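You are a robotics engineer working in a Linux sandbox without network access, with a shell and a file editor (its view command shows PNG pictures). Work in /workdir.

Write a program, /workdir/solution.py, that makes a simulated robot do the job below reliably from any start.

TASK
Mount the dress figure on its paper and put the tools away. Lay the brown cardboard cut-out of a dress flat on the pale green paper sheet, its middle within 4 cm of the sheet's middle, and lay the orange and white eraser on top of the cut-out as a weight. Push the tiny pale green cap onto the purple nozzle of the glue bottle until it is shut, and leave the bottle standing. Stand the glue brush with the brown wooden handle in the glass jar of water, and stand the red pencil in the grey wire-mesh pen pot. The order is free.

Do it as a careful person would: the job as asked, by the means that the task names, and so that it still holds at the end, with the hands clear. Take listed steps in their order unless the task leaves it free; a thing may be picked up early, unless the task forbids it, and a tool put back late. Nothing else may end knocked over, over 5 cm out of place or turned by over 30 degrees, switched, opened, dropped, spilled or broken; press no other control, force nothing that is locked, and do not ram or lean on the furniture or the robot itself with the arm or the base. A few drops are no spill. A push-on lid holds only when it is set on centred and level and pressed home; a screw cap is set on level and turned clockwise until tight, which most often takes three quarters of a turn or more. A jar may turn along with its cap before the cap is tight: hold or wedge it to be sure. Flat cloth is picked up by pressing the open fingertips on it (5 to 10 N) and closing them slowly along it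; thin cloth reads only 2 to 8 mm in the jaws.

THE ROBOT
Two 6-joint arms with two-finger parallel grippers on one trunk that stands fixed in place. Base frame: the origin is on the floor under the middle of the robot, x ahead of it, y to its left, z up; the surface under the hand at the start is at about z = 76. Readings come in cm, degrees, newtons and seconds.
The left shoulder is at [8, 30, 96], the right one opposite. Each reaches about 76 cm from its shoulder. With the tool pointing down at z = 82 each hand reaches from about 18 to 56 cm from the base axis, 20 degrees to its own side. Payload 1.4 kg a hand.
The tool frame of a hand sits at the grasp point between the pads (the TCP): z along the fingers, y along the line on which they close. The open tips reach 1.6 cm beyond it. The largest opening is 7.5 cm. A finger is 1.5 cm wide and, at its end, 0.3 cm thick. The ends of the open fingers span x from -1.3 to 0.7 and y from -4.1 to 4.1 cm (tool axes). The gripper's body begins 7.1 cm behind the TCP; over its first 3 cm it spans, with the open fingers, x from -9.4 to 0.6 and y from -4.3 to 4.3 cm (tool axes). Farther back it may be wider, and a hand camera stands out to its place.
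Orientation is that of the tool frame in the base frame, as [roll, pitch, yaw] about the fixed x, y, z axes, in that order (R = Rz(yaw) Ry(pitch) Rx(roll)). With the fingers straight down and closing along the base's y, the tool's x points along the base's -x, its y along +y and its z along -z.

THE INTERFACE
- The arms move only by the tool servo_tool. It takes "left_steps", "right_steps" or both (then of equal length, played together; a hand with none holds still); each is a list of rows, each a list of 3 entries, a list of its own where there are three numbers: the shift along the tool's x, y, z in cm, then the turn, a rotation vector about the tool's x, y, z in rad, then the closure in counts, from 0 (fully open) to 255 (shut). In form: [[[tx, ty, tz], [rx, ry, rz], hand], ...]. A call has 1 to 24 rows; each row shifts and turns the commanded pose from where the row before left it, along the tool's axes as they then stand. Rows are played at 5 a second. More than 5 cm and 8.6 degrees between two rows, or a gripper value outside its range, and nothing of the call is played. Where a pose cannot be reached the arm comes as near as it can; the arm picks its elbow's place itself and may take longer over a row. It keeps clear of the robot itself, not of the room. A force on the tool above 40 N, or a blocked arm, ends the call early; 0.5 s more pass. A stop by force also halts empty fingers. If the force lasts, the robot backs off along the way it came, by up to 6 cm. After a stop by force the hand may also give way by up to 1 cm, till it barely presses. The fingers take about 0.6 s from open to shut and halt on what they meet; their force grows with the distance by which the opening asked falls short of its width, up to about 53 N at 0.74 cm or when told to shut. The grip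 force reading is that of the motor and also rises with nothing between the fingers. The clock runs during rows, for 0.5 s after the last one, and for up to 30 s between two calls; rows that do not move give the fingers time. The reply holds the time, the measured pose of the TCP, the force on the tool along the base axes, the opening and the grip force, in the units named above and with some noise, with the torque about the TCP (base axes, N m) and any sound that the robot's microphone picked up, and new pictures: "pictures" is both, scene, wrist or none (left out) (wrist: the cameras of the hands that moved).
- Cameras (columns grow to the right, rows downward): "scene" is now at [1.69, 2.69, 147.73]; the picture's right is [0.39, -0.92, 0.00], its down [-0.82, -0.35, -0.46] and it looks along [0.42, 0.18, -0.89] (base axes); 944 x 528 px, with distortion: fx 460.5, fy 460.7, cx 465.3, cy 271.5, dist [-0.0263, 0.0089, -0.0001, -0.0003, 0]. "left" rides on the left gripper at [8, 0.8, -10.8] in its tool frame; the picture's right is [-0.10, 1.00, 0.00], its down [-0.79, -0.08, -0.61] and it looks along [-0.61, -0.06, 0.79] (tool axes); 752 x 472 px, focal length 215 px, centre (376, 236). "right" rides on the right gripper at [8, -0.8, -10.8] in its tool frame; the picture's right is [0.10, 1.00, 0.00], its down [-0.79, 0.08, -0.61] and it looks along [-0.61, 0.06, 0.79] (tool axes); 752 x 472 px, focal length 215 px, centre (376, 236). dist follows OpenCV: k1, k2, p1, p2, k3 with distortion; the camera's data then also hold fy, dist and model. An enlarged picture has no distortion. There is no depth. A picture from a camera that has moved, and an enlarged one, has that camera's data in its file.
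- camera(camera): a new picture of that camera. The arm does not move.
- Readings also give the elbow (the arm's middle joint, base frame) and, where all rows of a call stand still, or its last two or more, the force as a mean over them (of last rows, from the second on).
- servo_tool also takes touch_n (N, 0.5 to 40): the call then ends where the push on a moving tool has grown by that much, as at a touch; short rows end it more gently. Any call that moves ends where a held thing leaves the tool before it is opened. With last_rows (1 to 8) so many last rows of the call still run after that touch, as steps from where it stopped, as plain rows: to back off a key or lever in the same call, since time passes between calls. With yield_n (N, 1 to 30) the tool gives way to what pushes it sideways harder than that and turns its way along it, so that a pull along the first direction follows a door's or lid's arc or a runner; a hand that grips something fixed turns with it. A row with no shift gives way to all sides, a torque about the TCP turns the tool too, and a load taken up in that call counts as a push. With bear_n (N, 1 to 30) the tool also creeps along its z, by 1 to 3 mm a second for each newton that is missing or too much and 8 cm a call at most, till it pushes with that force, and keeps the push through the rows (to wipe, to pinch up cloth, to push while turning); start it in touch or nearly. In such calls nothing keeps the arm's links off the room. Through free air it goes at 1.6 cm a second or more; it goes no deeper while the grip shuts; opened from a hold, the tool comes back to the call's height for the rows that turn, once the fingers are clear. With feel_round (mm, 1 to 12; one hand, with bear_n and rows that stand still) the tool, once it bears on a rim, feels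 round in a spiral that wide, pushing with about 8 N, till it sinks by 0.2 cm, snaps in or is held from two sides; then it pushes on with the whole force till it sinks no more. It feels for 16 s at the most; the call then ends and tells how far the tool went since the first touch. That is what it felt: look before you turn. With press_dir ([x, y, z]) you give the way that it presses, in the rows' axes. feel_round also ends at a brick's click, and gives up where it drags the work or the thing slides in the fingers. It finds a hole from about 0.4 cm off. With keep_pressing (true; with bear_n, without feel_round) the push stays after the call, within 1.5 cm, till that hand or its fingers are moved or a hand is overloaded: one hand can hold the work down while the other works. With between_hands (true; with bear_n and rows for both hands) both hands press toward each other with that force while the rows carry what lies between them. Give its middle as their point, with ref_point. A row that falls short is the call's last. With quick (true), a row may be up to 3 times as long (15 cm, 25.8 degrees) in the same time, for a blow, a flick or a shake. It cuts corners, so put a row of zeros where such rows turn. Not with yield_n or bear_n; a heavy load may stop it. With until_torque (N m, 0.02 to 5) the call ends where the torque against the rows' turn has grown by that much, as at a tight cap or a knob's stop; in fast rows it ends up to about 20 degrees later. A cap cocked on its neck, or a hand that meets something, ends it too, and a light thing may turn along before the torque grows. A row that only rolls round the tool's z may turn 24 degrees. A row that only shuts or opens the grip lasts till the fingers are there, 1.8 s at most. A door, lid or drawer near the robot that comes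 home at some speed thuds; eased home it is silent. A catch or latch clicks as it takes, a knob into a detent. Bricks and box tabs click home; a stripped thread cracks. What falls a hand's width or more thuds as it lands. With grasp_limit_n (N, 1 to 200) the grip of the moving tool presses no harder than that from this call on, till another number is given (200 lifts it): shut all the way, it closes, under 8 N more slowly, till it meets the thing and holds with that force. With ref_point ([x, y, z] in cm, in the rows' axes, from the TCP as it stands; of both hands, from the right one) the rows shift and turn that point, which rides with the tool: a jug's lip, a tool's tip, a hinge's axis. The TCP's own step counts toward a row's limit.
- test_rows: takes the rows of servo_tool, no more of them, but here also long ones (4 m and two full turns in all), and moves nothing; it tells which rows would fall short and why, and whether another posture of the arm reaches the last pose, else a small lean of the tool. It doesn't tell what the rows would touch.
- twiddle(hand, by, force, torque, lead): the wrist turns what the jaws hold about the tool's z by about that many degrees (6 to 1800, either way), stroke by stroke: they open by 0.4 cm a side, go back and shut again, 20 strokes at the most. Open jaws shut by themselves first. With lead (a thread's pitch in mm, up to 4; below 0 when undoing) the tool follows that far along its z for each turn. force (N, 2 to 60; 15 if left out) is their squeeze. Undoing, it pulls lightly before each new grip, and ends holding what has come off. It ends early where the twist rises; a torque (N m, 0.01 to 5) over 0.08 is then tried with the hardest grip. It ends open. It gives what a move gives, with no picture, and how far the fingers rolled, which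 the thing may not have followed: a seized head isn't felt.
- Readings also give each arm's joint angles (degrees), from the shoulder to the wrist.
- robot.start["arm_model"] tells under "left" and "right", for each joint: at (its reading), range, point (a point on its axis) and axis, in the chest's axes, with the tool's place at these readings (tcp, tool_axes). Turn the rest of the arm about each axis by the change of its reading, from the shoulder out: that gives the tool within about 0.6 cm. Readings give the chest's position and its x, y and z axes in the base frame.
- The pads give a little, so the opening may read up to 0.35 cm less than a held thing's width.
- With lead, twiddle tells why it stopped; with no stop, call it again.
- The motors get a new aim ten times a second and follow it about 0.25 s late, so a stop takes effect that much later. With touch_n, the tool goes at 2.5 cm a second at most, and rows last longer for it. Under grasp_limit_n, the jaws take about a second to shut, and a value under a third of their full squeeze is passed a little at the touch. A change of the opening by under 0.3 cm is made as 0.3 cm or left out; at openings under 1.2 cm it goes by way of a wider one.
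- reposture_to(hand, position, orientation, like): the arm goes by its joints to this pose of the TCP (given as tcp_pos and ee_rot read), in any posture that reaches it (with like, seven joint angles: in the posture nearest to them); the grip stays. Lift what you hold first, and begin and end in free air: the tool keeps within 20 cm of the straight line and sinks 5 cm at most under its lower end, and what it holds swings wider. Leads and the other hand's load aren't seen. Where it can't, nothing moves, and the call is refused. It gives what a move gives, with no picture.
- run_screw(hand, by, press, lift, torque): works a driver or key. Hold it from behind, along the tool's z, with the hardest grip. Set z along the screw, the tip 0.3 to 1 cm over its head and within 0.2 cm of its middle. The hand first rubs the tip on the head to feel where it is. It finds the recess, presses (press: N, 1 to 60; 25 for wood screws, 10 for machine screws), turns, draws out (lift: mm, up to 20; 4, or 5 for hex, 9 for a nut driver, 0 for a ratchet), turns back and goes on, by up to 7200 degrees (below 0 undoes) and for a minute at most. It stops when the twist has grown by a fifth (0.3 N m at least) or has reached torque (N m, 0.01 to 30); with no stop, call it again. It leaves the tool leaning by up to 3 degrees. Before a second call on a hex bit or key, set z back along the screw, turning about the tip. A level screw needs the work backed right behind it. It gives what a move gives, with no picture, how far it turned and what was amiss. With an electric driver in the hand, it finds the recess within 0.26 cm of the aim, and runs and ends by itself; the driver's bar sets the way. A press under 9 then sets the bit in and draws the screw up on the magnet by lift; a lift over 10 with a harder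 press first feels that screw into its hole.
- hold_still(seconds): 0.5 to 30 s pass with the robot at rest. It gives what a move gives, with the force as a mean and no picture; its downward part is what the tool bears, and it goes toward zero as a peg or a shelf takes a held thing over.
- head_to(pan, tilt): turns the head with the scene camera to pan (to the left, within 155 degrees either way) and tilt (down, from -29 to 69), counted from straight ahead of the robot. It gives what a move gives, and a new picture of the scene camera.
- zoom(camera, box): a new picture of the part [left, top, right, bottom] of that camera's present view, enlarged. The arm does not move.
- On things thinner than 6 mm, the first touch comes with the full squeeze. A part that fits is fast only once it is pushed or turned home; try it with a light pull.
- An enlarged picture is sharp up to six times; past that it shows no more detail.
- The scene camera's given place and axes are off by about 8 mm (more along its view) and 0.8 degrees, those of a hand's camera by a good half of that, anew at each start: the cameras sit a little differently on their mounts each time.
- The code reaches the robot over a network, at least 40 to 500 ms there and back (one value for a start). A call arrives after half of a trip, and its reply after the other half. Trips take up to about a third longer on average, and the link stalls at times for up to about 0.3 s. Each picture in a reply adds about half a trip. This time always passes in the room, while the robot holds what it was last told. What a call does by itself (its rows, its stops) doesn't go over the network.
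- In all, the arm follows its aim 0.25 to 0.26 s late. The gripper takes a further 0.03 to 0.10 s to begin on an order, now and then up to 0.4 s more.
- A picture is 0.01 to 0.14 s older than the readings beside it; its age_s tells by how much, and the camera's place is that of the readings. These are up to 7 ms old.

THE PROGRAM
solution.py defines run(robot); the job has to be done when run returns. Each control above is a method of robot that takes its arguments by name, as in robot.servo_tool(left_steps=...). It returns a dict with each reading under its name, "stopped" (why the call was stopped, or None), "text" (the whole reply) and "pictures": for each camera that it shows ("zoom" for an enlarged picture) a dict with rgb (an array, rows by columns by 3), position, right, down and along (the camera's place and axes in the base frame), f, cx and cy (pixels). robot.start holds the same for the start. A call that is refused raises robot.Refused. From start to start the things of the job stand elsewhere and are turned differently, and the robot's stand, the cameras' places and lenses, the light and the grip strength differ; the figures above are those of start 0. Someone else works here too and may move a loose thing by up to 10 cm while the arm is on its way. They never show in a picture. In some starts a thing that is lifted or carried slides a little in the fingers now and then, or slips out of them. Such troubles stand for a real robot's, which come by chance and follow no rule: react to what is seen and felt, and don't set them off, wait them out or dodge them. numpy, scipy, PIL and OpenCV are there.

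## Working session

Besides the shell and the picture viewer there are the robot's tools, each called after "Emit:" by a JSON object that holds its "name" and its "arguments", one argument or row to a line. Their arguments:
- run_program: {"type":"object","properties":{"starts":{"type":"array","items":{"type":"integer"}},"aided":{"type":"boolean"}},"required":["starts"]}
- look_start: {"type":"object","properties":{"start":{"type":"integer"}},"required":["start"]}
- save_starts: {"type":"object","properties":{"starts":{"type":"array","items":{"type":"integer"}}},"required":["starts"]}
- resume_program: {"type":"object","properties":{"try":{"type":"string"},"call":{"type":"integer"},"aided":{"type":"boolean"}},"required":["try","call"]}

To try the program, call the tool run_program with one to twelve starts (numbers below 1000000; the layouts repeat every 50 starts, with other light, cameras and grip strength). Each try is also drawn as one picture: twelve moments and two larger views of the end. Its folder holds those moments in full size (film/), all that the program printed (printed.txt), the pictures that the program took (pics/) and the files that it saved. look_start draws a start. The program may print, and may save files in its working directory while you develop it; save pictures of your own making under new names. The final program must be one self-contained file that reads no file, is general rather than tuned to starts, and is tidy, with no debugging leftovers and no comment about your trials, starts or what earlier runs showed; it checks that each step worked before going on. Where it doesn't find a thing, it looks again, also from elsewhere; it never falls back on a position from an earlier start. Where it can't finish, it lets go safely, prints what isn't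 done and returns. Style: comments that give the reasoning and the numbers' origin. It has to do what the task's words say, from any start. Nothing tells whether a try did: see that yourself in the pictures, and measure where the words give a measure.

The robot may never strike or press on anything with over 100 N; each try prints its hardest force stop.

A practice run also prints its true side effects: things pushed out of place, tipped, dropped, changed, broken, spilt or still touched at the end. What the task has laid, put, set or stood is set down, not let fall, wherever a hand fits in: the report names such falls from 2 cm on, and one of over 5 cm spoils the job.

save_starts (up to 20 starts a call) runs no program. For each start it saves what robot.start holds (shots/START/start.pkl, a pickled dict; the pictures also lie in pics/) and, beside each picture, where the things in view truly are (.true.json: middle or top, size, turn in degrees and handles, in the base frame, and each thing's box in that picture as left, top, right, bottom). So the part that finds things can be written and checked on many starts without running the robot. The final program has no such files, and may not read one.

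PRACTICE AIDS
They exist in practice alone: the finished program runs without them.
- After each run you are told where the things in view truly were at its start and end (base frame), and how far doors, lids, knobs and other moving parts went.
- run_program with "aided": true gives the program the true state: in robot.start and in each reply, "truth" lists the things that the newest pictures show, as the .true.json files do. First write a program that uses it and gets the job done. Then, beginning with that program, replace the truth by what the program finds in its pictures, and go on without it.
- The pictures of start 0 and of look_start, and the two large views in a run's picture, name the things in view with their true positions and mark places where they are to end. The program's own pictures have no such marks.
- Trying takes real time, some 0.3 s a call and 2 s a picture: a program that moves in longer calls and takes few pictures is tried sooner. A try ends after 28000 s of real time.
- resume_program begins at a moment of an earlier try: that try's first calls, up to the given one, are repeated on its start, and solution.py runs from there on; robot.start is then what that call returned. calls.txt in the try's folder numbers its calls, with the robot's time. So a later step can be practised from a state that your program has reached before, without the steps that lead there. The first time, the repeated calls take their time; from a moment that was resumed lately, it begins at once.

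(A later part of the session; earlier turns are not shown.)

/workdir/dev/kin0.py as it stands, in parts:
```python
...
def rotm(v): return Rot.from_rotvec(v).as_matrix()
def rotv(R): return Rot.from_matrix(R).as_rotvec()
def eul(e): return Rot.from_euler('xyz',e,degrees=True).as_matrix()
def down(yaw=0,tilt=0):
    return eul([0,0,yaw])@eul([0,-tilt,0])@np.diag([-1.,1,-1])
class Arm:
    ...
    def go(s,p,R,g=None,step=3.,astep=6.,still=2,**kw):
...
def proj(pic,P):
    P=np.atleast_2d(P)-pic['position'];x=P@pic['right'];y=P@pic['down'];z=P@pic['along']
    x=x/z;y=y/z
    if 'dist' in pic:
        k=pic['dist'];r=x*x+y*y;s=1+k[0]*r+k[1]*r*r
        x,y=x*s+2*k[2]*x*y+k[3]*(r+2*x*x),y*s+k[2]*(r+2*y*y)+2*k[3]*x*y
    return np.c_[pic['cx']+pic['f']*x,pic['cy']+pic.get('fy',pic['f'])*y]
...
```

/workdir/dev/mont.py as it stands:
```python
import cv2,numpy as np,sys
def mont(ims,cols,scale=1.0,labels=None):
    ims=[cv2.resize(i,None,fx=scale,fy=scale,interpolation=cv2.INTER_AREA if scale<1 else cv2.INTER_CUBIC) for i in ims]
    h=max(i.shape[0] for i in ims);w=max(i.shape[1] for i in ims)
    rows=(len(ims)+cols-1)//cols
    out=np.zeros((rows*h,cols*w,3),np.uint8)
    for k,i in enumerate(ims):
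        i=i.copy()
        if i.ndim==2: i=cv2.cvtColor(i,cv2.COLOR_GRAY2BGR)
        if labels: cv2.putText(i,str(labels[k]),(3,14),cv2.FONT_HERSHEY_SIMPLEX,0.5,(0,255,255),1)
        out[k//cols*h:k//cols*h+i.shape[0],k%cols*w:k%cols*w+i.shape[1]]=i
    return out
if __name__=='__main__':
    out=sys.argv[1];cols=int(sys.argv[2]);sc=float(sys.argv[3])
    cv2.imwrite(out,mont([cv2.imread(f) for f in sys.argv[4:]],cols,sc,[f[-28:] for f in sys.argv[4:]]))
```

View /tmp/m.png

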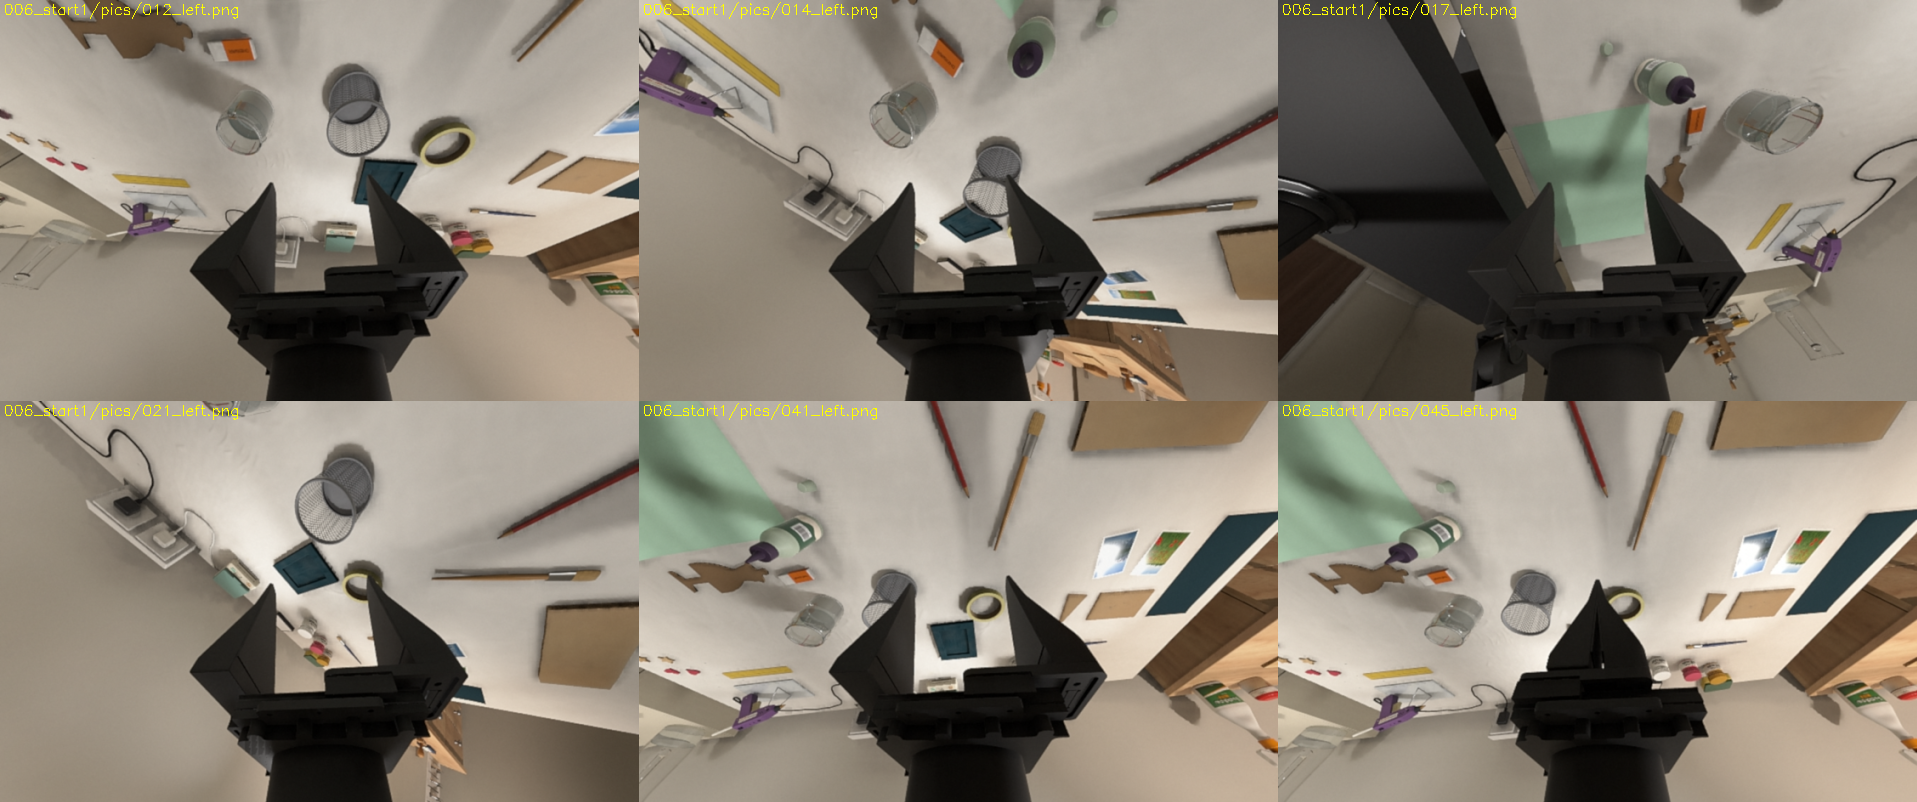

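```bash
cd /workdir; cat > dev/loc0.py <<'E'
import numpy as np, cv2, pickle, time
from scipy.spatial.transform import Rotation as Rot
from scipy.optimize import least_squares
from kin0 import rotm,rotv,eul
class View:
    def __init__(s,pic):
        s.rgb=pic['rgb'];s.p=np.array(pic['position'],float)
        u,_,vt=np.linalg.svd(np.column_stack([pic['right'],pic['down'],pic['along']]));s.R=u@vt
        s.f=np.array([pic['f'],pic.get('fy',pic['f'])]);s.c=np.array([pic['cx'],pic['cy']])
        if 'dist' in pic and np.any(pic['dist']):
            K=np.array([[s.f[0],0,s.c[0]],[0,s.f[1],s.c[1]],[0,0,1]])
            s.rgb=cv2.undistort(s.rgb,K,np.array(pic['dist'],float))
    def project(s,P):
        q=(np.asarray(P)-s.p)@s.R
        return q[...,:2]/np.maximum(q[...,2:],1e-3)*s.f+s.c
    def rays(s,uv):
        x=(np.asarray(uv,float)-s.c)/s.f
        return np.concatenate([x,np.ones_like(x[...,:1])],-1)@s.R.T
    def hit(s,uv,z):
        d=s.rays(uv);return s.p+d*((z-s.p[2])/np.minimum(d[...,2],-1e-3))[...,None]
def texture(rgb):
    a=np.log(rgb.astype(np.float32)+25)
    return cv2.GaussianBlur(a,(0,0),1.0)-cv2.GaussianBlur(a,(0,0),4.0)
def localise(ref,v,Z=76.1,dbg=None):
    h,w=v.rgb.shape[:2]
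    uv=np.stack(np.meshgrid(np.arange(w),np.arange(h)),-1).astype(np.float32)
    tex=texture(v.rgb)
    p0,R0=v.p.copy(),v.R.copy()
    for reach,tol in ((36,4.),(8,2.),(4,1.5)):
        P=v.hit(uv,Z);m=ref.project(P).astype(np.float32)
        exp=cv2.remap(ref.rgb,m[...,0],m[...,1],cv2.INTER_LINEAR)
        H,W=ref.rgb.shape[:2]
        ok=(m[...,0]>8)&(m[...,0]<W-8)&(m[...,1]>8)&(m[...,1]<H-8)&(np.linalg.norm(P-v.p,axis=-1)<3.6*(v.p[2]-Z))&(P[...,0]>20)
        ok[250:,215:560]=False
        ok=cv2.erode(ok.astype(np.uint8),np.ones((21,21)),borderValue=0)
        et=texture(exp)
        sc=sum(cv2.cornerMinEigenVal(et[...,k],9) for k in range(3))*ok
        pk=np.argwhere((sc==cv2.dilate(sc,np.ones((13,13))))&(sc>2e-4))
        pk=pk[np.argsort(-sc[pk[:,0],pk[:,1]])][:150]
        A=[];B=[];r=11
        for y,x in pk:
            if x<r or y<r or x>=w-r or y>=h-r: continue
            t=et[y-r:y+r+1,x-r:x+r+1]
            x0,y0=max(0,x-r-reach),max(0,y-r-reach)
            s=cv2.matchTemplate(tex[y0:y+r+reach+1,x0:x+r+reach+1],t,cv2.TM_CCOEFF_NORMED)
            _,best,_,(i,j)=cv2.minMaxLoc(s)
            if best<0.6 or not(0<i<s.shape[1]-1 and 0<j<s.shape[0]-1): continue
            dx=0.5*(s[j,i-1]-s[j,i+1])/(s[j,i-1]-2*best+s[j,i+1]-1e-9);dy=0.5*(s[j-1,i]-s[j+1,i])/(s[j-1,i]-2*best+s[j+1,i]-1e-9)
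            A.append(P[y,x]);B.append([x0+i+r+dx,y0+j+r+dy])
        A=np.array(A);B=np.array(B)
        if len(A)<6: return None
        if reach>10:
            a=(A-v.p);a/=np.linalg.norm(a,axis=1)[:,None];b=v.rays(B);b/=np.linalg.norm(b,axis=1)[:,None]
            rng=np.random.default_rng(0);bs=-1
            for _ in range(200):
                i=rng.choice(len(A),2,replace=False)
                Rr=Rot.align_vectors(a[i],b[i])[0]
                if Rr.magnitude()>0.2: continue
                e=np.linalg.norm(Rr.apply(b)-a,axis=1);s=np.sum(np.exp(-(e/0.025)**2))
                if s>bs: bs=s;inl=e<0.04;Rb=Rr.as_matrix()
            if bs<0: return None
            v.R=Rb@v.R;A=A[inl];B=B[inl]
        pc,Rc=v.p.copy(),v.R.copy()
        def res(x):
            v.p=pc+x[:3];v.R=rotm(x[3:])@Rc
            return np.r_[(v.project(A)-B).ravel(),(v.p-p0)/2.,rotv(v.R@R0.T)/0.1]
        o=least_squares(res,np.zeros(6),loss='cauchy',f_scale=tol/2);res(o.x)
    e=np.linalg.norm(v.project(A)-B,axis=1)
    if dbg:
        im=np.hstack([v.rgb,exp])[...,::-1].copy()
        for b,a,ee in zip(B,v.project(A),e): cv2.circle(im,tuple(b.astype(int)),3,(0,255,0) if ee<1.5 else (0,0,255),1)
        cv2.imwrite(dbg,im)
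    return A[e<1.5],B[e<1.5],len(A),np.median(e)
if __name__=='__main__':
  import sys
  for s in sys.argv[1:]:
    log=pickle.load(open(f'/workdir/runs/{s}/log.pkl','rb'))
    ref=View([r for r in log[1:] if 'scene' in r.get('pictures',{})][0]['pictures']['scene'])
    out=[]
    for k,r in enumerate(log):
        for side in ('left','right'):
            if side in r.get('pictures',{}):
                v=View(r['pictures'][side]);p0,R0=v.p.copy(),v.R.copy();t=time.time()
                o=localise(ref,v,dbg=f'/tmp/dbg_{k}_{side}.png')
                if o is None: print(k,side,'fail');continue
                tp=np.array(r[side+'_tcp_pos']);dR=v.R@R0.T
                if s==sys.argv[1] and k<18:print(k,side,len(o[0]),o[2],round(o[3],2),'dTCP',(v.p+dR@(tp-p0)-tp).round(2),'dR',np.degrees(rotv(dR)).round(1),r[side+'_joint angles'],round(time.time()-t,2))
                out.append(dict(side=side,q=r[side+'_joint angles'],p0=p0,R0=R0,p=v.p,R=v.R,A=o[0],B=o[1],tp=tp,tR=eul(r[side+'_ee_rot']),k=k))
    pickle.dump((log[0]['arm_model'],ref.p,ref.R,out),open(f'/tmp/loc_{s}.pkl','wb'))
E
cd dev; python3 loc0.py 006_start1
```

```text
0 left 25 43 1.18 dTCP [-1.09 -0.58 -0.19] dR [ 2.2 -1.5 -0.8] [-0.3, 26.7, 0.0, 93.3, 60.0, 89.6, -0.3] 0.42
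0 right 26 38 1.17 dTCP [-0.02  0.65 -0.13] dR [ 2.2 -3.2  4.2] [0.2, 26.8, 0.0, 93.4, 60.5, 90.3, -0.2] 0.37
10 left 53 73 0.92 dTCP [-1.   -0.36 -0.52] dR [ 2.2 -1.6 -0.5] [0.1, 25.1, 0.0, 73.5, 80.9, 90.0, 0.4] 0.48
11 left 39 69 1.3 dTCP [-0.96 -0.13 -0.3 ] dR [ 1.8 -2.   0.1] [18.7, 48.6, 0.0, 32.2, 85.3, 88.9, 26.9] 0.49
12 left 30 49 1.13 dTCP [-1.11 -0.1  -0.44] dR [ 1.9 -2.5  0.4] [22.1, 23.6, 0.0, 83.3, 53.6, 87.9, 69.6] 0.44
13 left 38 63 1.07 dTCP [-1.03 -0.56 -0.42] dR [ 2.2 -1.6 -0.7] [2.9, 36.7, 0.0, 63.1, 79.8, 89.5, 6.8] 0.5
14 left 20 29 1.17 dTCP [-0.67 -0.33 -0.01] dR [ 0.4 -3.1 -0.5] [54.1, 22.2, 0.0, 85.4, 67.4, 90.2, -35.5] 0.35
15 left 20 38 1.38 dTCP [-0.82 -0.57 -0.3 ] dR [ 0.9 -2.8  0.2] [40.1, 10.2, 0.0, 96.3, 49.4, 90.0, -6.3] 0.39
16 left 38 53 0.77 dTCP [-0.74 -0.31 -0.48] dR [ 1.5 -3.1  0.4] [30.7, -6.9, 0.0, 118.5, 44.7, 86.6, 53.2] 0.4
17 left 29 44 0.98 dTCP [-1.27 -0.21 -0.29] dR [ 1.8 -1.6  0.4] [7.1, 16.0, 0.0, 89.0, 49.4, 86.8, 67.6] 0.41
```

```bash
cd /workdir/dev; python3 loc0.py 006_start1 006_start0 006_start5 | grep fail; cat > fit0.py <<'E'
from loc0 import *
import sys
np.set_printoptions(suppress=True,precision=2,linewidth=200)
J=[0,1,3,4,5,6]
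def fk(m,q):
    R=np.eye(3);t=np.zeros(3);ax=[];pt=[]
    for k,j in enumerate(J):
        a=np.array(m['axis'][j]);a=a/np.linalg.norm(a);p=np.array(m['point'][j])+[0,0,96]
        ax.append(R@a);pt.append(R@p+t)
        Rj=rotm(a*np.radians(q[k]-m['at'][j]));t=t+R@(p-Rj@p);R=R@Rj
    return R@(np.array(m['tcp'])+[0,0,96])+t,R@np.array(m['tool_axes']).T,np.array(ax),np.array(pt)
def torques(m,q):
    p,R,ax,pt=fk(m,q)
    com=[(1,(pt[1]+pt[2])/2,1.2),(2,(pt[2]+pt[3])/2,1.0),(3,pt[4],0.45),(4,pt[5],0.4),(5,p-R@[3.5,0,9],0.7)]
    return np.array([sum(ms*np.cross(c-pt[k],[0,0,-9.8])@ax[k]/100 for l,c,ms in com if l>=k) for k in range(6)])
for s in sys.argv[1:]:
    model,sp,sR,out=pickle.load(open(f'/tmp/loc_{s}.pkl','rb'))
    for o in out:
        m=model[o['side']];o['q6']=np.array(o['q'])[J];o['fk']=fk(m,o['q6']);o['tau']=torques(m,o['q6'])
        o['d']=(o['A']-sp)@sR
    print(s,'fk err',np.max([np.linalg.norm(o['fk'][0]-o['tp']) for o in out]),'tau range',np.min([o['tau'] for o in out],0),np.max([o['tau'] for o in out],0))
    for mode in ('offset','flex'):
        def pose(x,o):
            y=x[6:30] if o['side']=='left' else x[30:54]
            dq=y[:6]+(y[12:18]*o['tau']+y[18:24]*np.tanh(o['tau']/0.05) if mode=='flex' else 0)
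            p,R,_,_=fk(model[o['side']],o['q6']+dq);p0,R0=o['fk'][:2]
            dR=R@R0.T
            return p+dR@(o['p0']-p0)+R@y[6:9],dR@o['R0']@rotm(np.radians(y[9:12]))
        def res(x,per=False):
            Rs=rotm(np.radians(x[3:6]))@sR;ps=sp+x[:3];r=[]
            for o in out:
                d=o['d']@Rs.T;P=ps+d*((76.2-ps[2])/d[:,2])[:,None]
                p,R=pose(x,o);c=(P-p)@R;r.append((c[:,:2]/c[:,2:]*214.6+[376,236]-o['B']).ravel())
            if per: return r
            pri=np.r_[[0.8]*3,[0.8]*3,([3]*6+[0.4]*3+[0.4]*3+[1]*6+[1]*6)*2]
            return np.r_[np.concatenate(r),x/pri*2]
        o_=least_squares(res,np.zeros(54),loss='soft_l1',f_scale=1.5);x=o_.x
        r=res(x,True)
        print(mode,'scene',x[:6],'rms',np.array([np.sqrt(np.mean(e**2)) for e in r]).round(1))
        for y in (x[6:30],x[30:]): print('  off',y[:6],'cam',y[6:12],*(['flex',y[12:18],'lash',y[18:]] if mode=='flex' else []))
E
python3 fit0.py 006_start1 006_start0 006_start5
```

```text
006_start1 fk err 0.075503043069955 tau range [ 0.    4.88  4.95  0.09 -0.08 -0.03] [ 0.   11.32  6.03  0.97  0.09  0.02]
offset scene [ 1.21 -0.18  1.78  0.54  0.48  0.1 ] rms [0.8 1.1 1.2 0.9 1.1 1.2 1.  2.  0.7 1.6 0.9 0.8 0.9 0.7 1.6 2.  1.2 0.8 1.1 0.9 0.9 0.7 0.7 0.6 0.7 0.8 1.6 1.4 0.9 1.2 4.6 0.7 0.8 0.8 1.4 1.3 1.  0.8 3.9 5.4 1.3 1.3 3.  1.6 1.1 1.1 0.9 1.  0.8
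 0.9]
  off [ 0.27  0.01  0.13 -1.2   2.62 -0.5 ] cam [ 0.31  0.12 -0.53 -0.28 -0.13 -0.08]
  off [-0.14  0.37 -0.07 -2.65 -2.98 -4.4 ] cam [-0.12  0.14 -0.72 -0.12 -0.12 -0.2 ]
flex scene [ 1.07 -0.28  1.47  0.59  0.43  0.07] rms [0.9 1.1 1.1 0.8 1.1 1.2 0.8 2.1 0.8 1.4 0.9 0.7 0.9 0.9 1.5 2.  1.1 0.8 1.  0.9 0.9 0.7 0.7 0.6 0.7 0.8 1.6 1.4 1.1 1.1 4.3 0.5 0.7 0.8 1.3 1.4 0.9 1.3 4.2 5.2 0.9 1.3 1.8 1.6 1.  1.1 0.9 0.9 0.8
 0.8]
  off [ 0.46 -1.17  0.77 -1.35  2.61 -0.36] cam [ 0.24  0.07 -0.18 -0.24 -0.1  -0.05] flex [-0.    0.06 -0.04  0.27 -0.08  0.04] lash [ 0.   -0.12  0.08  0.25  0.04  0.1 ]
  off [-0.11 -1.58 -0.77 -2.55 -3.03 -4.31] cam [-0.2   0.19 -0.49  0.03 -0.15 -0.23] flex [-0.    0.12  0.38 -0.35  0.47  0.01] lash [-0.   -0.15 -0.08 -0.5   0.14  0.27]
006_start0 fk err 0.07064944338631357 tau range [ 0.    4.89  4.98  0.09 -0.08 -0.03] [ 0.   11.27  6.03  0.96  0.08  0.02]
offset scene [ 0.08  0.72 -0.01 -0.22  0.8  -2.01] rms [0.8 5.2 1.4 1.4 1.2 1.1 1.3 1.4 1.2 1.5 1.1 2.  1.2 0.9 1.4 2.  0.8 0.9 0.9 1.8 1.3 0.6 0.6 0.6 0.6 0.6 1.3 1.6 1.  6.6 1.  0.7 1.  1.1 0.9 2.7 1.7 0.7 1.8 1.4 1.1 1.5 0.8 1.4 1.9 1.9 1.5 1.6 1.5
 1.4]
  off [ 2.01 -0.12 -0.27 -0.47  2.69 -0.54] cam [-0.05 -0.43 -0.12 -0.43 -0.16 -0.01]
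  off [-0.81  0.27  0.78  2.65  1.96 -2.  ] cam [ 0.38  0.13 -1.36 -0.59  0.37  0.12]
flex scene [ 0.06  0.75  0.06 -0.26  0.8  -2.02] rms [0.9 5.1 1.3 1.3 1.3 1.2 1.3 1.4 1.2 1.4 1.  2.  1.2 0.9 1.3 2.  0.7 0.8 0.9 1.8 1.3 0.6 0.6 0.6 0.6 0.6 1.3 1.5 0.8 6.5 0.9 0.7 1.  1.1 0.8 2.6 1.4 0.8 1.7 1.1 0.8 1.5 1.2 1.4 1.4 1.8 1.3 1.3 1.3
 1.1]
  off [ 2.02 -0.01 -0.26  0.21  2.69 -0.52] cam [-0.02 -0.41 -0.28 -0.41 -0.17 -0.02] flex [ 0.   -0.    0.03 -0.14 -0.72  0.05] lash [-0.   -0.   -0.03 -0.92  0.12  0.08]
  off [-0.92  0.24 -2.56  3.29  1.87 -2.11] cam [ 0.37  0.17 -1.16 -0.17  0.32  0.09] flex [-0.   -0.02  0.56 -0.41  0.65 -0.02] lash [ 0.    0.03 -0.19 -0.17  0.27 -0.25]
006_start5 fk err 0.07302004572110343 tau range [ 0.    4.92  4.98  0.09 -0.08 -0.03] [ 0.   11.3   6.03  0.97  0.08  0.02]
offset scene [-0.34  0.16  2.16 -0.41  1.37  1.14] rms [ 1.  19.3  1.4  1.4  1.9  1.1  0.8  2.4  1.   2.2  0.9  1.4  0.8  1.7  3.7  1.3  1.1  0.8  1.3  1.4  1.2  0.8  0.7  0.8  0.8  0.6  1.5  1.4  1.   8.4  3.   1.1  1.1  0.9  1.3  2.7  1.1  0.9  1.4
  0.9  0.9  1.7  2.3  1.8  0.9  1.6  2.3  2.5  1.9  2.7]
  off [-0.96  0.75  0.14  1.12 -0.91 -5.39] cam [ 0.06  0.37 -0.27 -0.27 -0.05 -0.12]
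  off [ 0.74 -0.16  0.48 -0.37  0.77  2.41] cam [-0.51 -0.15  0.22 -0.53 -0.04  0.06]
flex scene [-0.47  0.1   1.84 -0.34  1.29  1.06] rms [ 0.9 19.1  1.4  1.3  1.9  1.   0.8  2.4  0.8  2.1  1.   1.4  0.9  1.6  3.8  1.4  1.1  0.7  1.1  1.3  1.1  0.7  0.7  0.7  0.8  0.6  1.5  1.3  0.9  8.5  3.1  1.   1.   0.7  1.1  2.9  1.2  0.9  1.4
  1.   0.9  1.8  1.4  2.   0.8  1.6  2.3  2.5  1.9  2.8]
  off [-0.84 -0.4   0.27  1.6  -0.9  -5.35] cam [-0.07  0.32  0.26 -0.31 -0.03 -0.1 ] flex [ 0.    0.06 -0.02  0.41 -0.32  0.05] lash [ 0.   -0.04  0.03  0.04 -0.09  0.13]
  off [ 0.75 -1.46  1.31 -0.66  0.69  2.49] cam [-0.56 -0.08  0.33 -0.37 -0.1   0.01] flex [-0.    0.08  0.02 -0.02  1.41 -0.02] lash [-0.   -0.14  0.13 -0.23  0.07 -0.04]
```

```bash
cd /workdir; python3 - <<'E'
import pickle,sys,numpy as np
sys.path.insert(0,'dev')
from kin0 import *
log=pickle.load(open('runs/006_start1/log.pkl','rb'))
for r in [r for r in log if 'cmd' in r and r['cmd'][0]=='left'][1:21:2]:
    s,p,R=r['cmd'];print((r[s+'_tcp_pos']-p).round(2),np.degrees(rotv(eul(r[s+'_ee_rot'])@R.T)).round(1),r[s+'_wrist_force'],r[s+'_width'])
print([(r['left_width']) for r in log if 'cmd' in r and r['cmd'][0]=='left'][-6:])
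E
cat > dev/e3.py <<'E'
def run(robot):
    log=[];L=Arm(robot,'left',log);R=Arm(robot,'right',log)
    import builtins; pr=builtins.print; quiet=lambda *a,**k:None; builtins.print=quiet
    L.go([20,58,100],down(60))
    R.go([40,-30,105],down(0))
    log.append(robot.head_to(pan=-20,tilt=50))
    base=eul([80,0,0])@down(0)
    for roll in (-100,-60,-30,0,30,60,100):
        r=R.go([48,0,104],base@eul([0,0,roll]),pictures='scene')
        c=proj(r['pictures']['scene'],[48,-12,106])[0]
        log.append(robot.zoom(camera='scene',box=[int(c[0]-180),int(c[1]-100),int(c[0]+180),int(c[1]+100)]))
    R.go([40,-30,100],down(0))
    builtins.print=pr
    R.go([36,-42,82],down(0))
    def raw(rows,**kw):
        r=robot.servo_tool(right_steps=rows,**kw);R.last=r;log.append(r)
        print(rows[0],len(rows),kw,'->',r['clock'],r['right_tcp_pos'],r['right_ee_rot'],r['right_wrist_force'],r.get('right_mean force'),r['stopped'])
        return r
    Z=[[0,0,0],[0,0,0],0]
    for d in (0.1,0.1,0.1,-0.1,-0.1,-0.1,-0.1): raw([[[d,0,0],[0,0,0],0],Z])
    for d in (0.1,0.1,0.1,-0.1,-0.1,-0.1,-0.1): raw([[[0,d,0],[0,0,0],0],Z])
    r=raw([[[0,0,0.3],[0,0,0],0]]*22,touch_n=4);print(r['text'].split('left_tcp')[0],r['text'].split('chest pos')[0].split('right_elbow')[1])
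    raw([Z]*3)
    for i in range(6): raw([[[0,0,0.25],[0,0,0],0],Z,Z])
    raw([[[0,0,-1],[0,0,0],0]]*4+[Z,Z])
    for i in range(12): raw([[[0,0,0.3],[0,0,0],0],Z,Z])
    raw([[[0,0,-1],[0,0,0],0]]*2+[Z,Z])
    r=raw([Z]*10,bear_n=5);print(r['text'].split('left_tcp')[0],r['text'].split('chest pos')[0].split('right_elbow')[1])
    raw([Z]*3)
    raw([[[0,0,-1],[0,0,0],0]]*4+[Z,Z])
    print(robot.test_rows(right_steps=[[[30,0,-3],[0,0,0],0]])['text'])
    pickle.dump([robot.start]+log,open('log.pkl','wb'))
E
cat dev/kin0.py dev/e3.py > solution.py
```

```text
[ 0.13 -0.1   0.12] [ 0.  -0.5  0.3] [-4.4, 0.6, -2.5] 7.5
[ 0.03  0.09 -0.5 ] [ 0.3  0.5 -0.1] [3.8, -0.6, 1.3] 7.5
[-0.18  0.24 -0.06] [-0.1  0.2  0.4] [-1.7, 3.8, -1.0] 7.5
[ 0.14  0.05 -0.12] [ 0.3  0.  -0.4] [4.8, -1.7, 1.6] 7.5
[-0.01 -0.01  0.05] [-0.5 -0.3  0.5] [-5.0, 2.3, -1.7] 7.5
[ 0.03  0.1  -0.39] [ 0.6  0.3 -0.5] [3.3, -3.1, 0.5] 7.5
[-0.2  -0.2   0.14] [-0.4  0.1 -0.7] [-4.3, -0.4, -1.4] 7.5
[ 0.06 -0.11 -0.22] [-0.1  0.6 -0.8] [4.0, 1.6, 0.5] 7.5
[-0.12  0.1  -0.11] [ 0.6 -0.3 -0.6] [-3.6, -0.6, -1.3] 7.5
[-0.11 -0.1   0.04] [-0.3 -0.5 -0.2] [-3.0, 3.7, -0.6] 7.5
[7.5, 4.6, 2.2, 0.0, 7.5, 7.5]
```

Emit:
{"name": "run_program", "arguments": {
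  "starts": [1]
}}

```text
start 1: the program ran to its end; ended at 78 s after 59 calls; force stops 0; side effects: none; picture: runs/007_start1/film.png
truly, at the start (base frame, cm): cardboard dress cut-out middle [45.0, -15.0, 76.2], turned 0.0 degrees; green paper sheet middle [29.0, -12.0, 76.2], its own corners [[18.1, 2.6, 76.1], [18.9, -27.0, 77.0], [39.9, -26.3, 77.4], [39.1, 3.1, 76.1]], 100% lying open; eraser middle [46.7, -1.3, 76.6], turned -86.0 degrees; glue bottle middle [38.4, 6.5, 82.4], turned 68.0 degrees; glue brush middle [37.9, 39.9, 76.6], turned 162.0 degrees; brush water jar middle [55.1, -0.4, 80.4], turned 126.0 degrees; pencil middle [29.0, 30.3, 76.4], turned 18.0 degrees; pen pot middle [52.6, 16.6, 80.9], turned -63.0 degrees; masking tape roll middle [60.0, 35.0, 76.9], turned -90.0 degrees; glue bottle cap middle [33.0, 10.0, 77.1], turned -90.0 degrees; rolled paper rose middle [52.0, -53.5, 76.6], turned -90.0 degrees; rolled paper rose middle [58.5, -52.5, 76.6], turned -90.0 degrees; cardboard base middle [29.9, 59.8, 76.5], turned 0.0 degrees; rolled paper rose middle [56.5, -57.5, 76.6], turned -90.0 degrees; photo frame middle [72.6, 26.6, 76.5], turned -90.0 degrees; lake photo middle [51.5, 61.5, 76.1], its own corners [[46.3, 64.1, 76.0], [47.1, 57.7, 76.0], [56.7, 58.9, 76.0], [55.9, 65.3, 76.0]], 100% lying open
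truly, at the end (base frame, cm): cardboard dress cut-out middle [45.0, -15.0, 76.2], turned 0.0 degrees; green paper sheet middle [29.0, -12.0, 76.2], its own corners [[18.1, 2.6, 76.1], [18.9, -27.0, 77.0], [39.9, -26.3, 77.4], [39.1, 3.1, 76.1]], 100% lying open; eraser middle [46.7, -1.3, 76.6], turned -86.0 degrees; glue bottle middle [38.4, 6.5, 82.4], turned 68.0 degrees; glue brush middle [37.9, 39.9, 76.6], turned 162.0 degrees; brush water jar middle [55.1, -0.4, 80.4], turned 126.0 degrees; pencil middle [29.0, 30.3, 76.4], turned 18.0 degrees; pen pot middle [52.6, 16.6, 80.9], turned -63.0 degrees; rolled paper rose middle [58.5, -52.5, 76.6], turned -90.0 degrees; rolled paper rose middle [52.0, -53.5, 76.6], turned -90.0 degrees; wooden star middle [66.0, -52.2, 76.2], turned -80.0 degrees; rolled paper rose middle [56.5, -57.5, 76.6], turned -90.0 degrees; wooden star middle [64.6, -57.6, 76.2], turned -50.0 degrees; wooden heart middle [72.3, -51.6, 76.2], turned -70.0 degrees; wooden heart middle [70.8, -56.4, 76.2], turned -125.0 degrees; ruler middle [76.5, -35.0, 76.1], turned -91.0 degrees
1.1] [-6.1, 1.4, 2.4] [-7.13, 2.24, 3.67] None
[[0, 0, 0.25], [0, 0, 0], 0] 3 {} -> 54.9 [57.79, -42.43, 77.04] [-176.5, 38.4, -171.1] [-6.9, 1.9, 4.0] [-8.62, 1.87, 4.94] None
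[[0, 0, -1], [0, 0, 0], 0] 6 {} -> 56.6 [55.88, -42.67, 78.99] [-176.2, 38.6, -171.3] [5.6, -0.5, -1.8] [6.04, -1.29, -2.41] None
[[0, 0, 0.3], [0, 0, 0], 0] 3 {} -> 57.8 [55.9, -42.64, 78.98] [-176.2, 38.6, -171.3] [0.8, 0.8, -0.7] [-0.08, 0.25, -0.35] None
[[0, 0, 0.3], [0, 0, 0], 0] 3 {} -> 59.0 [55.92, -42.6, 78.96] [-176.2, 38.5, -171.2] [-0.6, 0.0, -0.3] [-1.43, 0.54, 0.8] None
[[0, 0, 0.3], [0, 0, 0], 0] 3 {} -> 60.2 [55.99, -42.57, 78.86] [-176.2, 38.5, -171.2] [-3.9, 1.0, 1.8] [-5.31, 1.89, 1.74] None
[[0, 0, 0.3], [0, 0, 0], 0] 3 {} -> 61.4 [56.1, -42.61, 78.58] [-176.3, 38.3, -171.3] [-4.2, 1.0, 0.8] [-5.71, 2.01, 1.69] None
[[0, 0, 0.3], [0, 0, 0], 0] 3 {} -> 62.5 [56.32, -42.63, 78.32] [-176.4, 38.3, -171.3] [-2.9, -0.2, 1.4] [-4.21, 1.47, 1.68] None
[[0, 0, 0.3], [0, 0, 0], 0] 3 {} -> 63.7 [56.45, -42.61, 78.1] [-176.4, 38.3, -171.2] [-4.6, 1.1, 0.5] [-5.69, 1.44, 1.66] None
[[0, 0, 0.3], [0, 0, 0], 0] 3 {} -> 64.9 [56.61, -42.63, 77.91] [-176.4, 38.2, -171.2] [-4.9, 0.4, 1.1] [-5.41, 1.08, 1.77] None
[[0, 0, 0.3], [0, 0, 0], 0] 3 {} -> 66.1 [56.8, -42.61, 77.62] [-176.4, 38.2, -171.1] [-3.8, 0.8, 1.5] [-6.11, 1.43, 2.01] None
[[0, 0, 0.3], [0, 0, 0], 0] 3 {} -> 67.3 [56.96, -42.65, 77.43] [-176.4, 38.3, -171.1] [-4.8, 1.0, 1.3] [-4.97, 0.72, 1.91] None
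[[0, 0, 0.3], [0, 0, 0], 0] 3 {} -> 68.5 [57.25, -42.72, 77.2] [-176.4, 38.3, -171.1] [-4.3, 1.3, 1.8] [-6.02, 1.06, 2.01] None
[[0, 0, 0.3], [0, 0, 0], 0] 3 {} -> 69.6 [57.46, -42.65, 77.05] [-176.4, 38.4, -171.0] [-5.1, 0.8, 2.3] [-5.95, 1.43, 2.16] None
[[0, 0, 0.3], [0, 0, 0], 0] 3 {} -> 70.8 [57.58, -42.67, 77.02] [-176.4, 38.4, -171.0] [-6.0, 1.3, 3.1] [-7.9, 1.47, 3.56] None
[[0, 0, -1], [0, 0, 0], 0] 4 {} -> 72.2 [56.53, -42.53, 77.27] [-176.7, 37.9, -171.3] [4.0, -0.7, -3.5] [5.71, -1.57, -3.03] None
[[0, 0, 0], [0, 0, 0], 0] 10 {'bear_n': 5} -> 74.8 [57.92, -42.69, 77.0] [-176.4, 38.6, -171.1] [-8.7, 1.5, 5.4] [-8.04, 1.51, 3.16] None
clock: 74.8
 : [26.99, -36.01, 113.4]
right joints allow a turn about the tool's z of: [140.0, -100.0]

[[0, 0, 0], [0, 0, 0], 0] 3 {} -> 76.0 [57.93, -42.69, 77.0] [-176.4, 38.6, -171.1] [-7.7, 1.6, 4.8] [-7.94, 1.01, 4.79] None
[[0, 0, -1], [0, 0, 0], 0] 6 {} -> 77.8 [56.03, -42.57, 78.81] [-176.4, 38.5, -171.3] [3.5, -0.4, -2.3] [5.97, -1.11, -2.19] None
every row is in reach
```

```bash
cd /workdir; head -28 runs/007_start1/printed.txt | cut -c1-190; python3 - <<'E'
import pickle,sys,numpy as np
sys.path.insert(0,'dev')
from kin0 import *
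log=pickle.load(open('runs/007_start1/log.pkl','rb'))
for r in [r for r in log if 'cmd' in r and r['cmd'][0]=='right']:
    s,p,R=r['cmd'];print((r[s+'_tcp_pos']-p).round(2),np.degrees(rotv(eul(r[s+'_ee_rot'])@R.T)).round(1),r[s+'_joint angles'],r['stopped'],[l for l in r['text'].split('\n') if ':' not in l or 'short' in l])
E
```

```text
right t 31.8 cmd [ 36. -42.  82.] err [21.07 -0.35 -4.73] [ -0.5 -38.2   7.1] F [-4.8, 1.0, 1.0] q [-15.6, 46.9, 0.0, 93.5, 3.0, 78.6, -19.2] None
[[0.1, 0, 0], [0, 0, 0], 0] 2 {} -> 32.8 [57.16, -42.44, 77.34] [-176.4, 38.3, -171.3] [-2.1, 0.2, 0.5] None None
[[0.1, 0, 0], [0, 0, 0], 0] 2 {} -> 33.8 [57.25, -42.46, 77.36] [-176.3, 38.5, -171.3] [-0.9, 0.4, 0.9] None None
[[0.1, 0, 0], [0, 0, 0], 0] 2 {} -> 34.8 [57.25, -42.47, 77.33] [-176.2, 38.6, -171.2] [0.4, -0.5, 1.4] None None
[[-0.1, 0, 0], [0, 0, 0], 0] 2 {} -> 35.8 [57.25, -42.45, 77.33] [-176.2, 38.6, -171.2] [1.6, -0.1, 0.9] None None
[[-0.1, 0, 0], [0, 0, 0], 0] 2 {} -> 36.7 [57.25, -42.45, 77.32] [-176.2, 38.6, -171.2] [-0.6, 0.0, 1.7] None None
[[-0.1, 0, 0], [0, 0, 0], 0] 2 {} -> 37.7 [57.25, -42.45, 77.32] [-176.3, 38.5, -171.2] [-2.3, 1.2, 1.5] None None
[[-0.1, 0, 0], [0, 0, 0], 0] 2 {} -> 38.7 [57.25, -42.45, 77.32] [-176.3, 38.6, -171.2] [-2.9, 1.2, 1.1] None None
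[[0, 0.1, 0], [0, 0, 0], 0] 2 {} -> 39.7 [57.25, -42.38, 77.32] [-176.3, 38.6, -171.2] [-1.2, 1.5, 0.2] None None
[[0, 0.1, 0], [0, 0, 0], 0] 2 {} -> 40.7 [57.25, -42.37, 77.33] [-176.3, 38.6, -171.2] [-0.9, 0.4, 0.2] None None
[[0, 0.1, 0], [0, 0, 0], 0] 2 {} -> 41.7 [57.27, -42.3, 77.32] [-176.3, 38.6, -171.1] [-0.2, 0.4, 0.3] None None
[[0, -0.1, 0], [0, 0, 0], 0] 2 {} -> 42.6 [57.25, -42.35, 77.31] [-176.3, 38.6, -171.1] [-0.2, 0.2, 0.7] None None
[[0, -0.1, 0], [0, 0, 0], 0] 2 {} -> 43.6 [57.23, -42.38, 77.32] [-176.3, 38.5, -171.2] [-1.8, 1.5, 0.6] None None
[[0, -0.1, 0], [0, 0, 0], 0] 2 {} -> 44.6 [57.22, -42.46, 77.32] [-176.3, 38.6, -171.2] [-2.1, 1.3, 0.9] None None
[[0, -0.1, 0], [0, 0, 0], 0] 2 {} -> 45.6 [57.25, -42.53, 77.37] [-176.2, 38.6, -171.2] [-4.3, 2.1, 1.6] None None
[[0, 0, 0.3], [0, 0, 0], 0] 22 {'touch_n': 4} -> 46.6 [57.31, -42.46, 77.24] [-176.3, 38.5, -171.2] [2.5, -0.5, 0.2] None stopped in row 2 (right hand): the force on the tool changed by as m
clock: 46.6
 : [26.6, -35.8, 113.9]
right joints allow a turn about the tool's z of: [140.0, -100.0]

[[0, 0, 0], [0, 0, 0], 0] 3 {} -> 47.8 [57.22, -42.5, 77.19] [-176.3, 38.5, -171.2] [2.5, -0.6, -0.9] [2.8, -0.6, -0.18] None
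[[0, 0, 0.25], [0, 0, 0], 0] 3 {} -> 49.0 [57.24, -42.48, 77.18] [-176.3, 38.5, -171.2] [0.1, -0.2, 0.1] [-1.35, 0.52, 1.06] None
[[0, 0, 0.25], [0, 0, 0], 0] 3 {} -> 50.1 [57.27, -42.48, 77.16] [-176.3, 38.5, -171.2] [-3.5, 1.2, 2.1] [-4.26, 1.29, 1.64] None
[[0, 0, 0.25], [0, 0, 0], 0] 3 {} -> 51.3 [57.4, -42.44, 77.05] [-176.3, 38.5, -171.2] [-4.4, 1.2, 2.1] [-6.74, 2.21, 2.42] None
[[0, 0, 0.25], [0, 0, 0], 0] 3 {} -> 52.5 [57.58, -42.49, 77.05] [-176.3, 38.5, -171.2] [-4.7, 1.1, 2.6] [-7.83, 2.31, 3.26] None
[[0, 0, 0.25], [0, 0, 0], 0] 3 {} -> 53.7 [57.69, -42.47, 77.02] [-176.4, 38.4, -171.1] [-6.1, 1.4, 2.4] [-7.13, 2.24, 3.67] None
[[0, 0, 0.25], [0, 0, 0], 0] 3 {} -> 54.9 [57.79, -42.43, 77.04] [-176.5, 38.4, -171.1] [-6.9, 1.9, 4.0] [-8.62, 1.87, 4.94] None
[[0, 0, -1], [0, 0, 0], 0] 6 {} -> 56.6 [55.88, -42.67, 78.99] [-176.2, 38.6, -171.3] [5.6, -0.5, -1.8] [6.04, -1.29, -2.41] None
[-0.1   0.   -4.47] [-0.3  0.2  0.2] [0.1, 26.2, 0.0, 66.5, 87.5, 90.3, -0.1] None ['right hand out of reach, approached as far as the arm can: row 5 (row 5: joint 4 at its end (1 is at the shoulder); short by 1.5 cm and 0.0 degrees)']
[-0.46 -0.21 -4.28] [-0.2  0.7 -0.5] [19.2, 25.2, 0.0, 100.6, -7.6, 21.9, -35.7] None []
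[-0.45  0.06 -4.17] [-0.1 -0.   0.2] [18.2, 31.6, 0.0, 91.2, -2.7, 20.6, 1.4] None []
[-0.43  0.08 -4.16] [-0.1 -0.1  0.1] [17.2, 36.0, 0.0, 87.8, -2.6, 19.8, 30.3] None []
[-0.35  0.16 -3.83] [ 0.1 -1.   0.1] [16.7, 38.5, 0.0, 87.8, -5.0, 19.4, 59.1] None []
[-0.21  0.17 -3.75] [ 0.2 -1.1  0.1] [16.4, 39.4, 0.0, 91.5, -9.4, 19.2, 88.8] None []
[-0.2   0.04 -4.71] [-0.6 -0.4  0.7] [16.4, 39.3, 0.0, 97.1, -11.9, 19.0, 116.6] None []
[-0.27 -0.02 -4.86] [ -0.4 -38.5   7.6] [16.4, 39.3, 0.0, 97.5, -12.0, 18.9, 117.6] None ['right hand out of reach, approached as far as the arm can: row 1 (row 1: joint 6 at its end (1 is at the shoulder); short by 0.1 cm and 5.0 degrees)']
[ 7.66 -0.5  -7.24] [  0.1 -38.    7.3] [-1.1, 9.4, 0.0, 112.0, 20.8, 87.0, -7.6] None []
[21.07 -0.35 -4.73] [ -0.5 -38.2   7.1] [-15.6, 46.9, 0.0, 93.5, 3.0, 78.6, -19.2] None []
```

```bash
cd /workdir/dev; cat > shape.py <<'E'
import sys; sys.argv=sys.argv[:1]
from fit0 import *
from mont import mont
log=pickle.load(open('/workdir/runs/007_start1/log.pkl','rb'))
m=log[0]['arm_model']['right'];off=np.array([-0.14,0.37,-0.07,-2.65,-2.98,-4.4])
ims=[]
zs=[k for k,r in enumerate(log) if 'zoom' in r.get('pictures',{})]
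for k,pl in ((zs[0],'xz'),(zs[2],'yz'),(zs[5],'xz')):
    v=View(log[k]['pictures']['zoom']);v.p=v.p+[1.2,-0.2,1.8];v.R=rotm(np.radians([.54,.48,.1]))@v.R
    p,R,_,_=fk(m,np.array(log[k-1]['right_joint angles'])[J]+off)
    print((R.T@(v.p-p)).round(0))
    a,z=np.meshgrid(np.arange(-14,14,0.04),np.arange(-26,4,0.04))
    P=np.stack([a,0*a,z],-1) if pl=='xz' else np.stack([0*a-4,a,z],-1)
    uv=v.project(P@R.T+p).astype(np.float32)
    im=cv2.remap(v.rgb,uv[...,0],uv[...,1],cv2.INTER_LINEAR)[...,::-1]
    im=(255*(im/255.)**0.5).astype(np.uint8).copy()
    for g in range(-14,14,2):
        cv2.line(im,(int((g+14)*25),0),(int((g+14)*25),750),(0,0,255) if g==0 else (255,160,0),1);cv2.putText(im,str(g),(int((g+14)*25),12),0,0.45,(0,0,255))
    for g in range(-26,4,2):
        cv2.line(im,(0,int((g+26)*25)),(700,int((g+26)*25)),(0,0,255) if g==0 else (255,160,0),1);cv2.putText(im,str(g),(0,int((g+26)*25)),0,0.45,(0,0,255))
    ims.append(im)
cv2.imwrite('/tmp/m.png',mont(ims,3,0.95))
E
python3 shape.py
```

```text
[-60.  28.  -9.]
[ 5. 66. -9.]
[66. -4. -8.]
```

View /tmp/m.png

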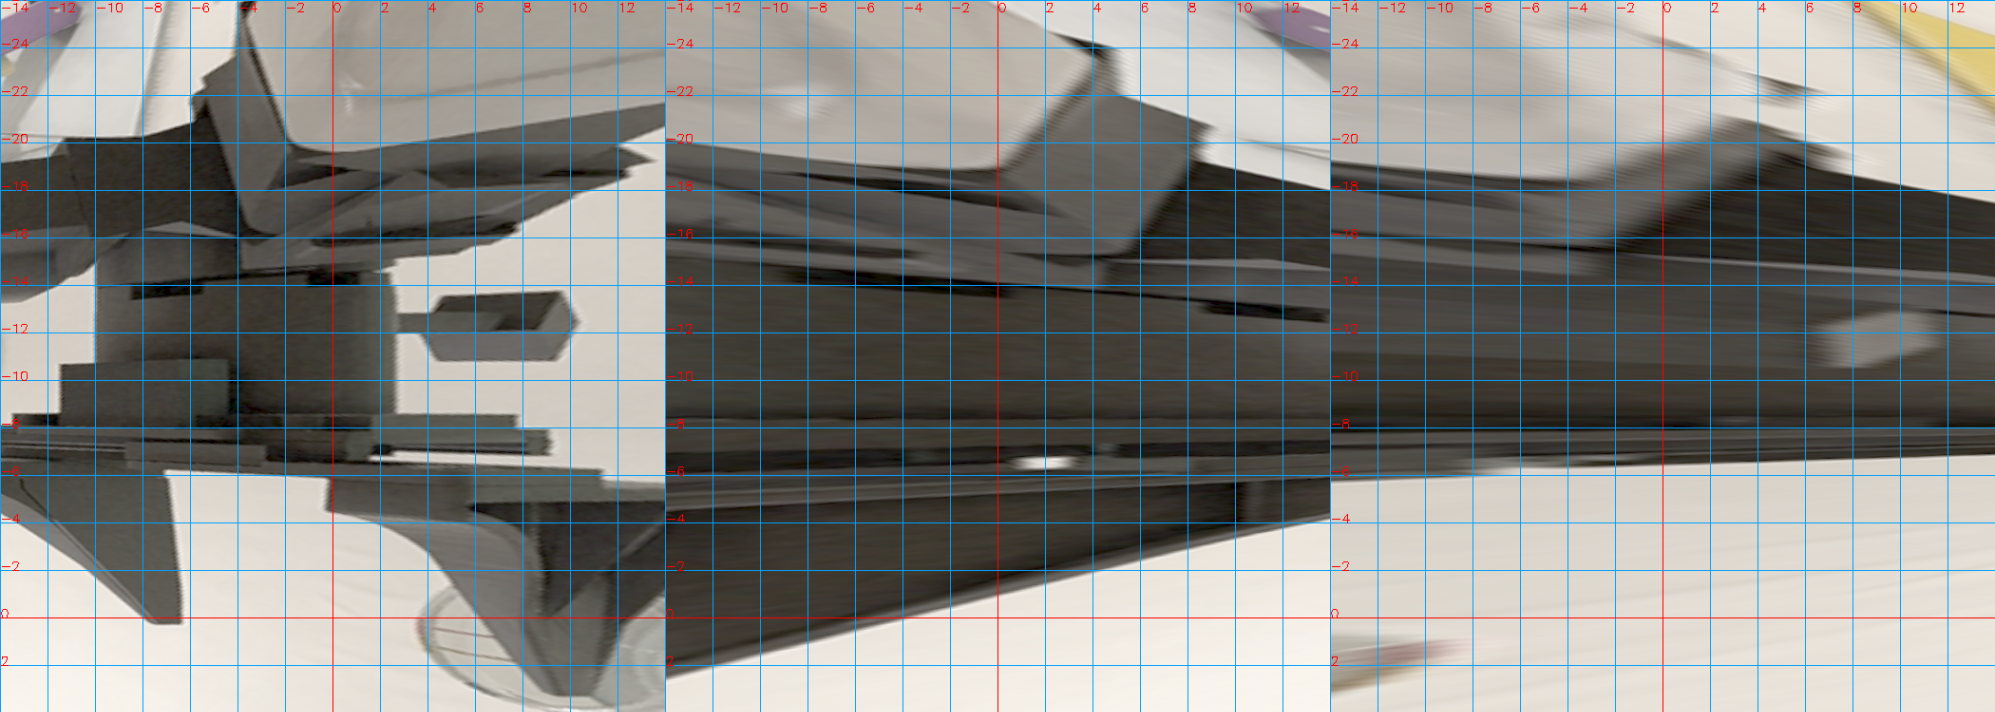

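```bash
cd /workdir/dev; sed -i "s/((zs\[0\],'xz'),(zs\[2\],'yz'),(zs\[5\],'xz'))/((zs[2],'xz'),(zs[5],'yz'))/; s/mont(ims,3,0.95)/mont(ims,2,1)/" shape.py; python3 shape.py
```

```text
[ 5. 66. -9.]
[66. -4. -8.]
```

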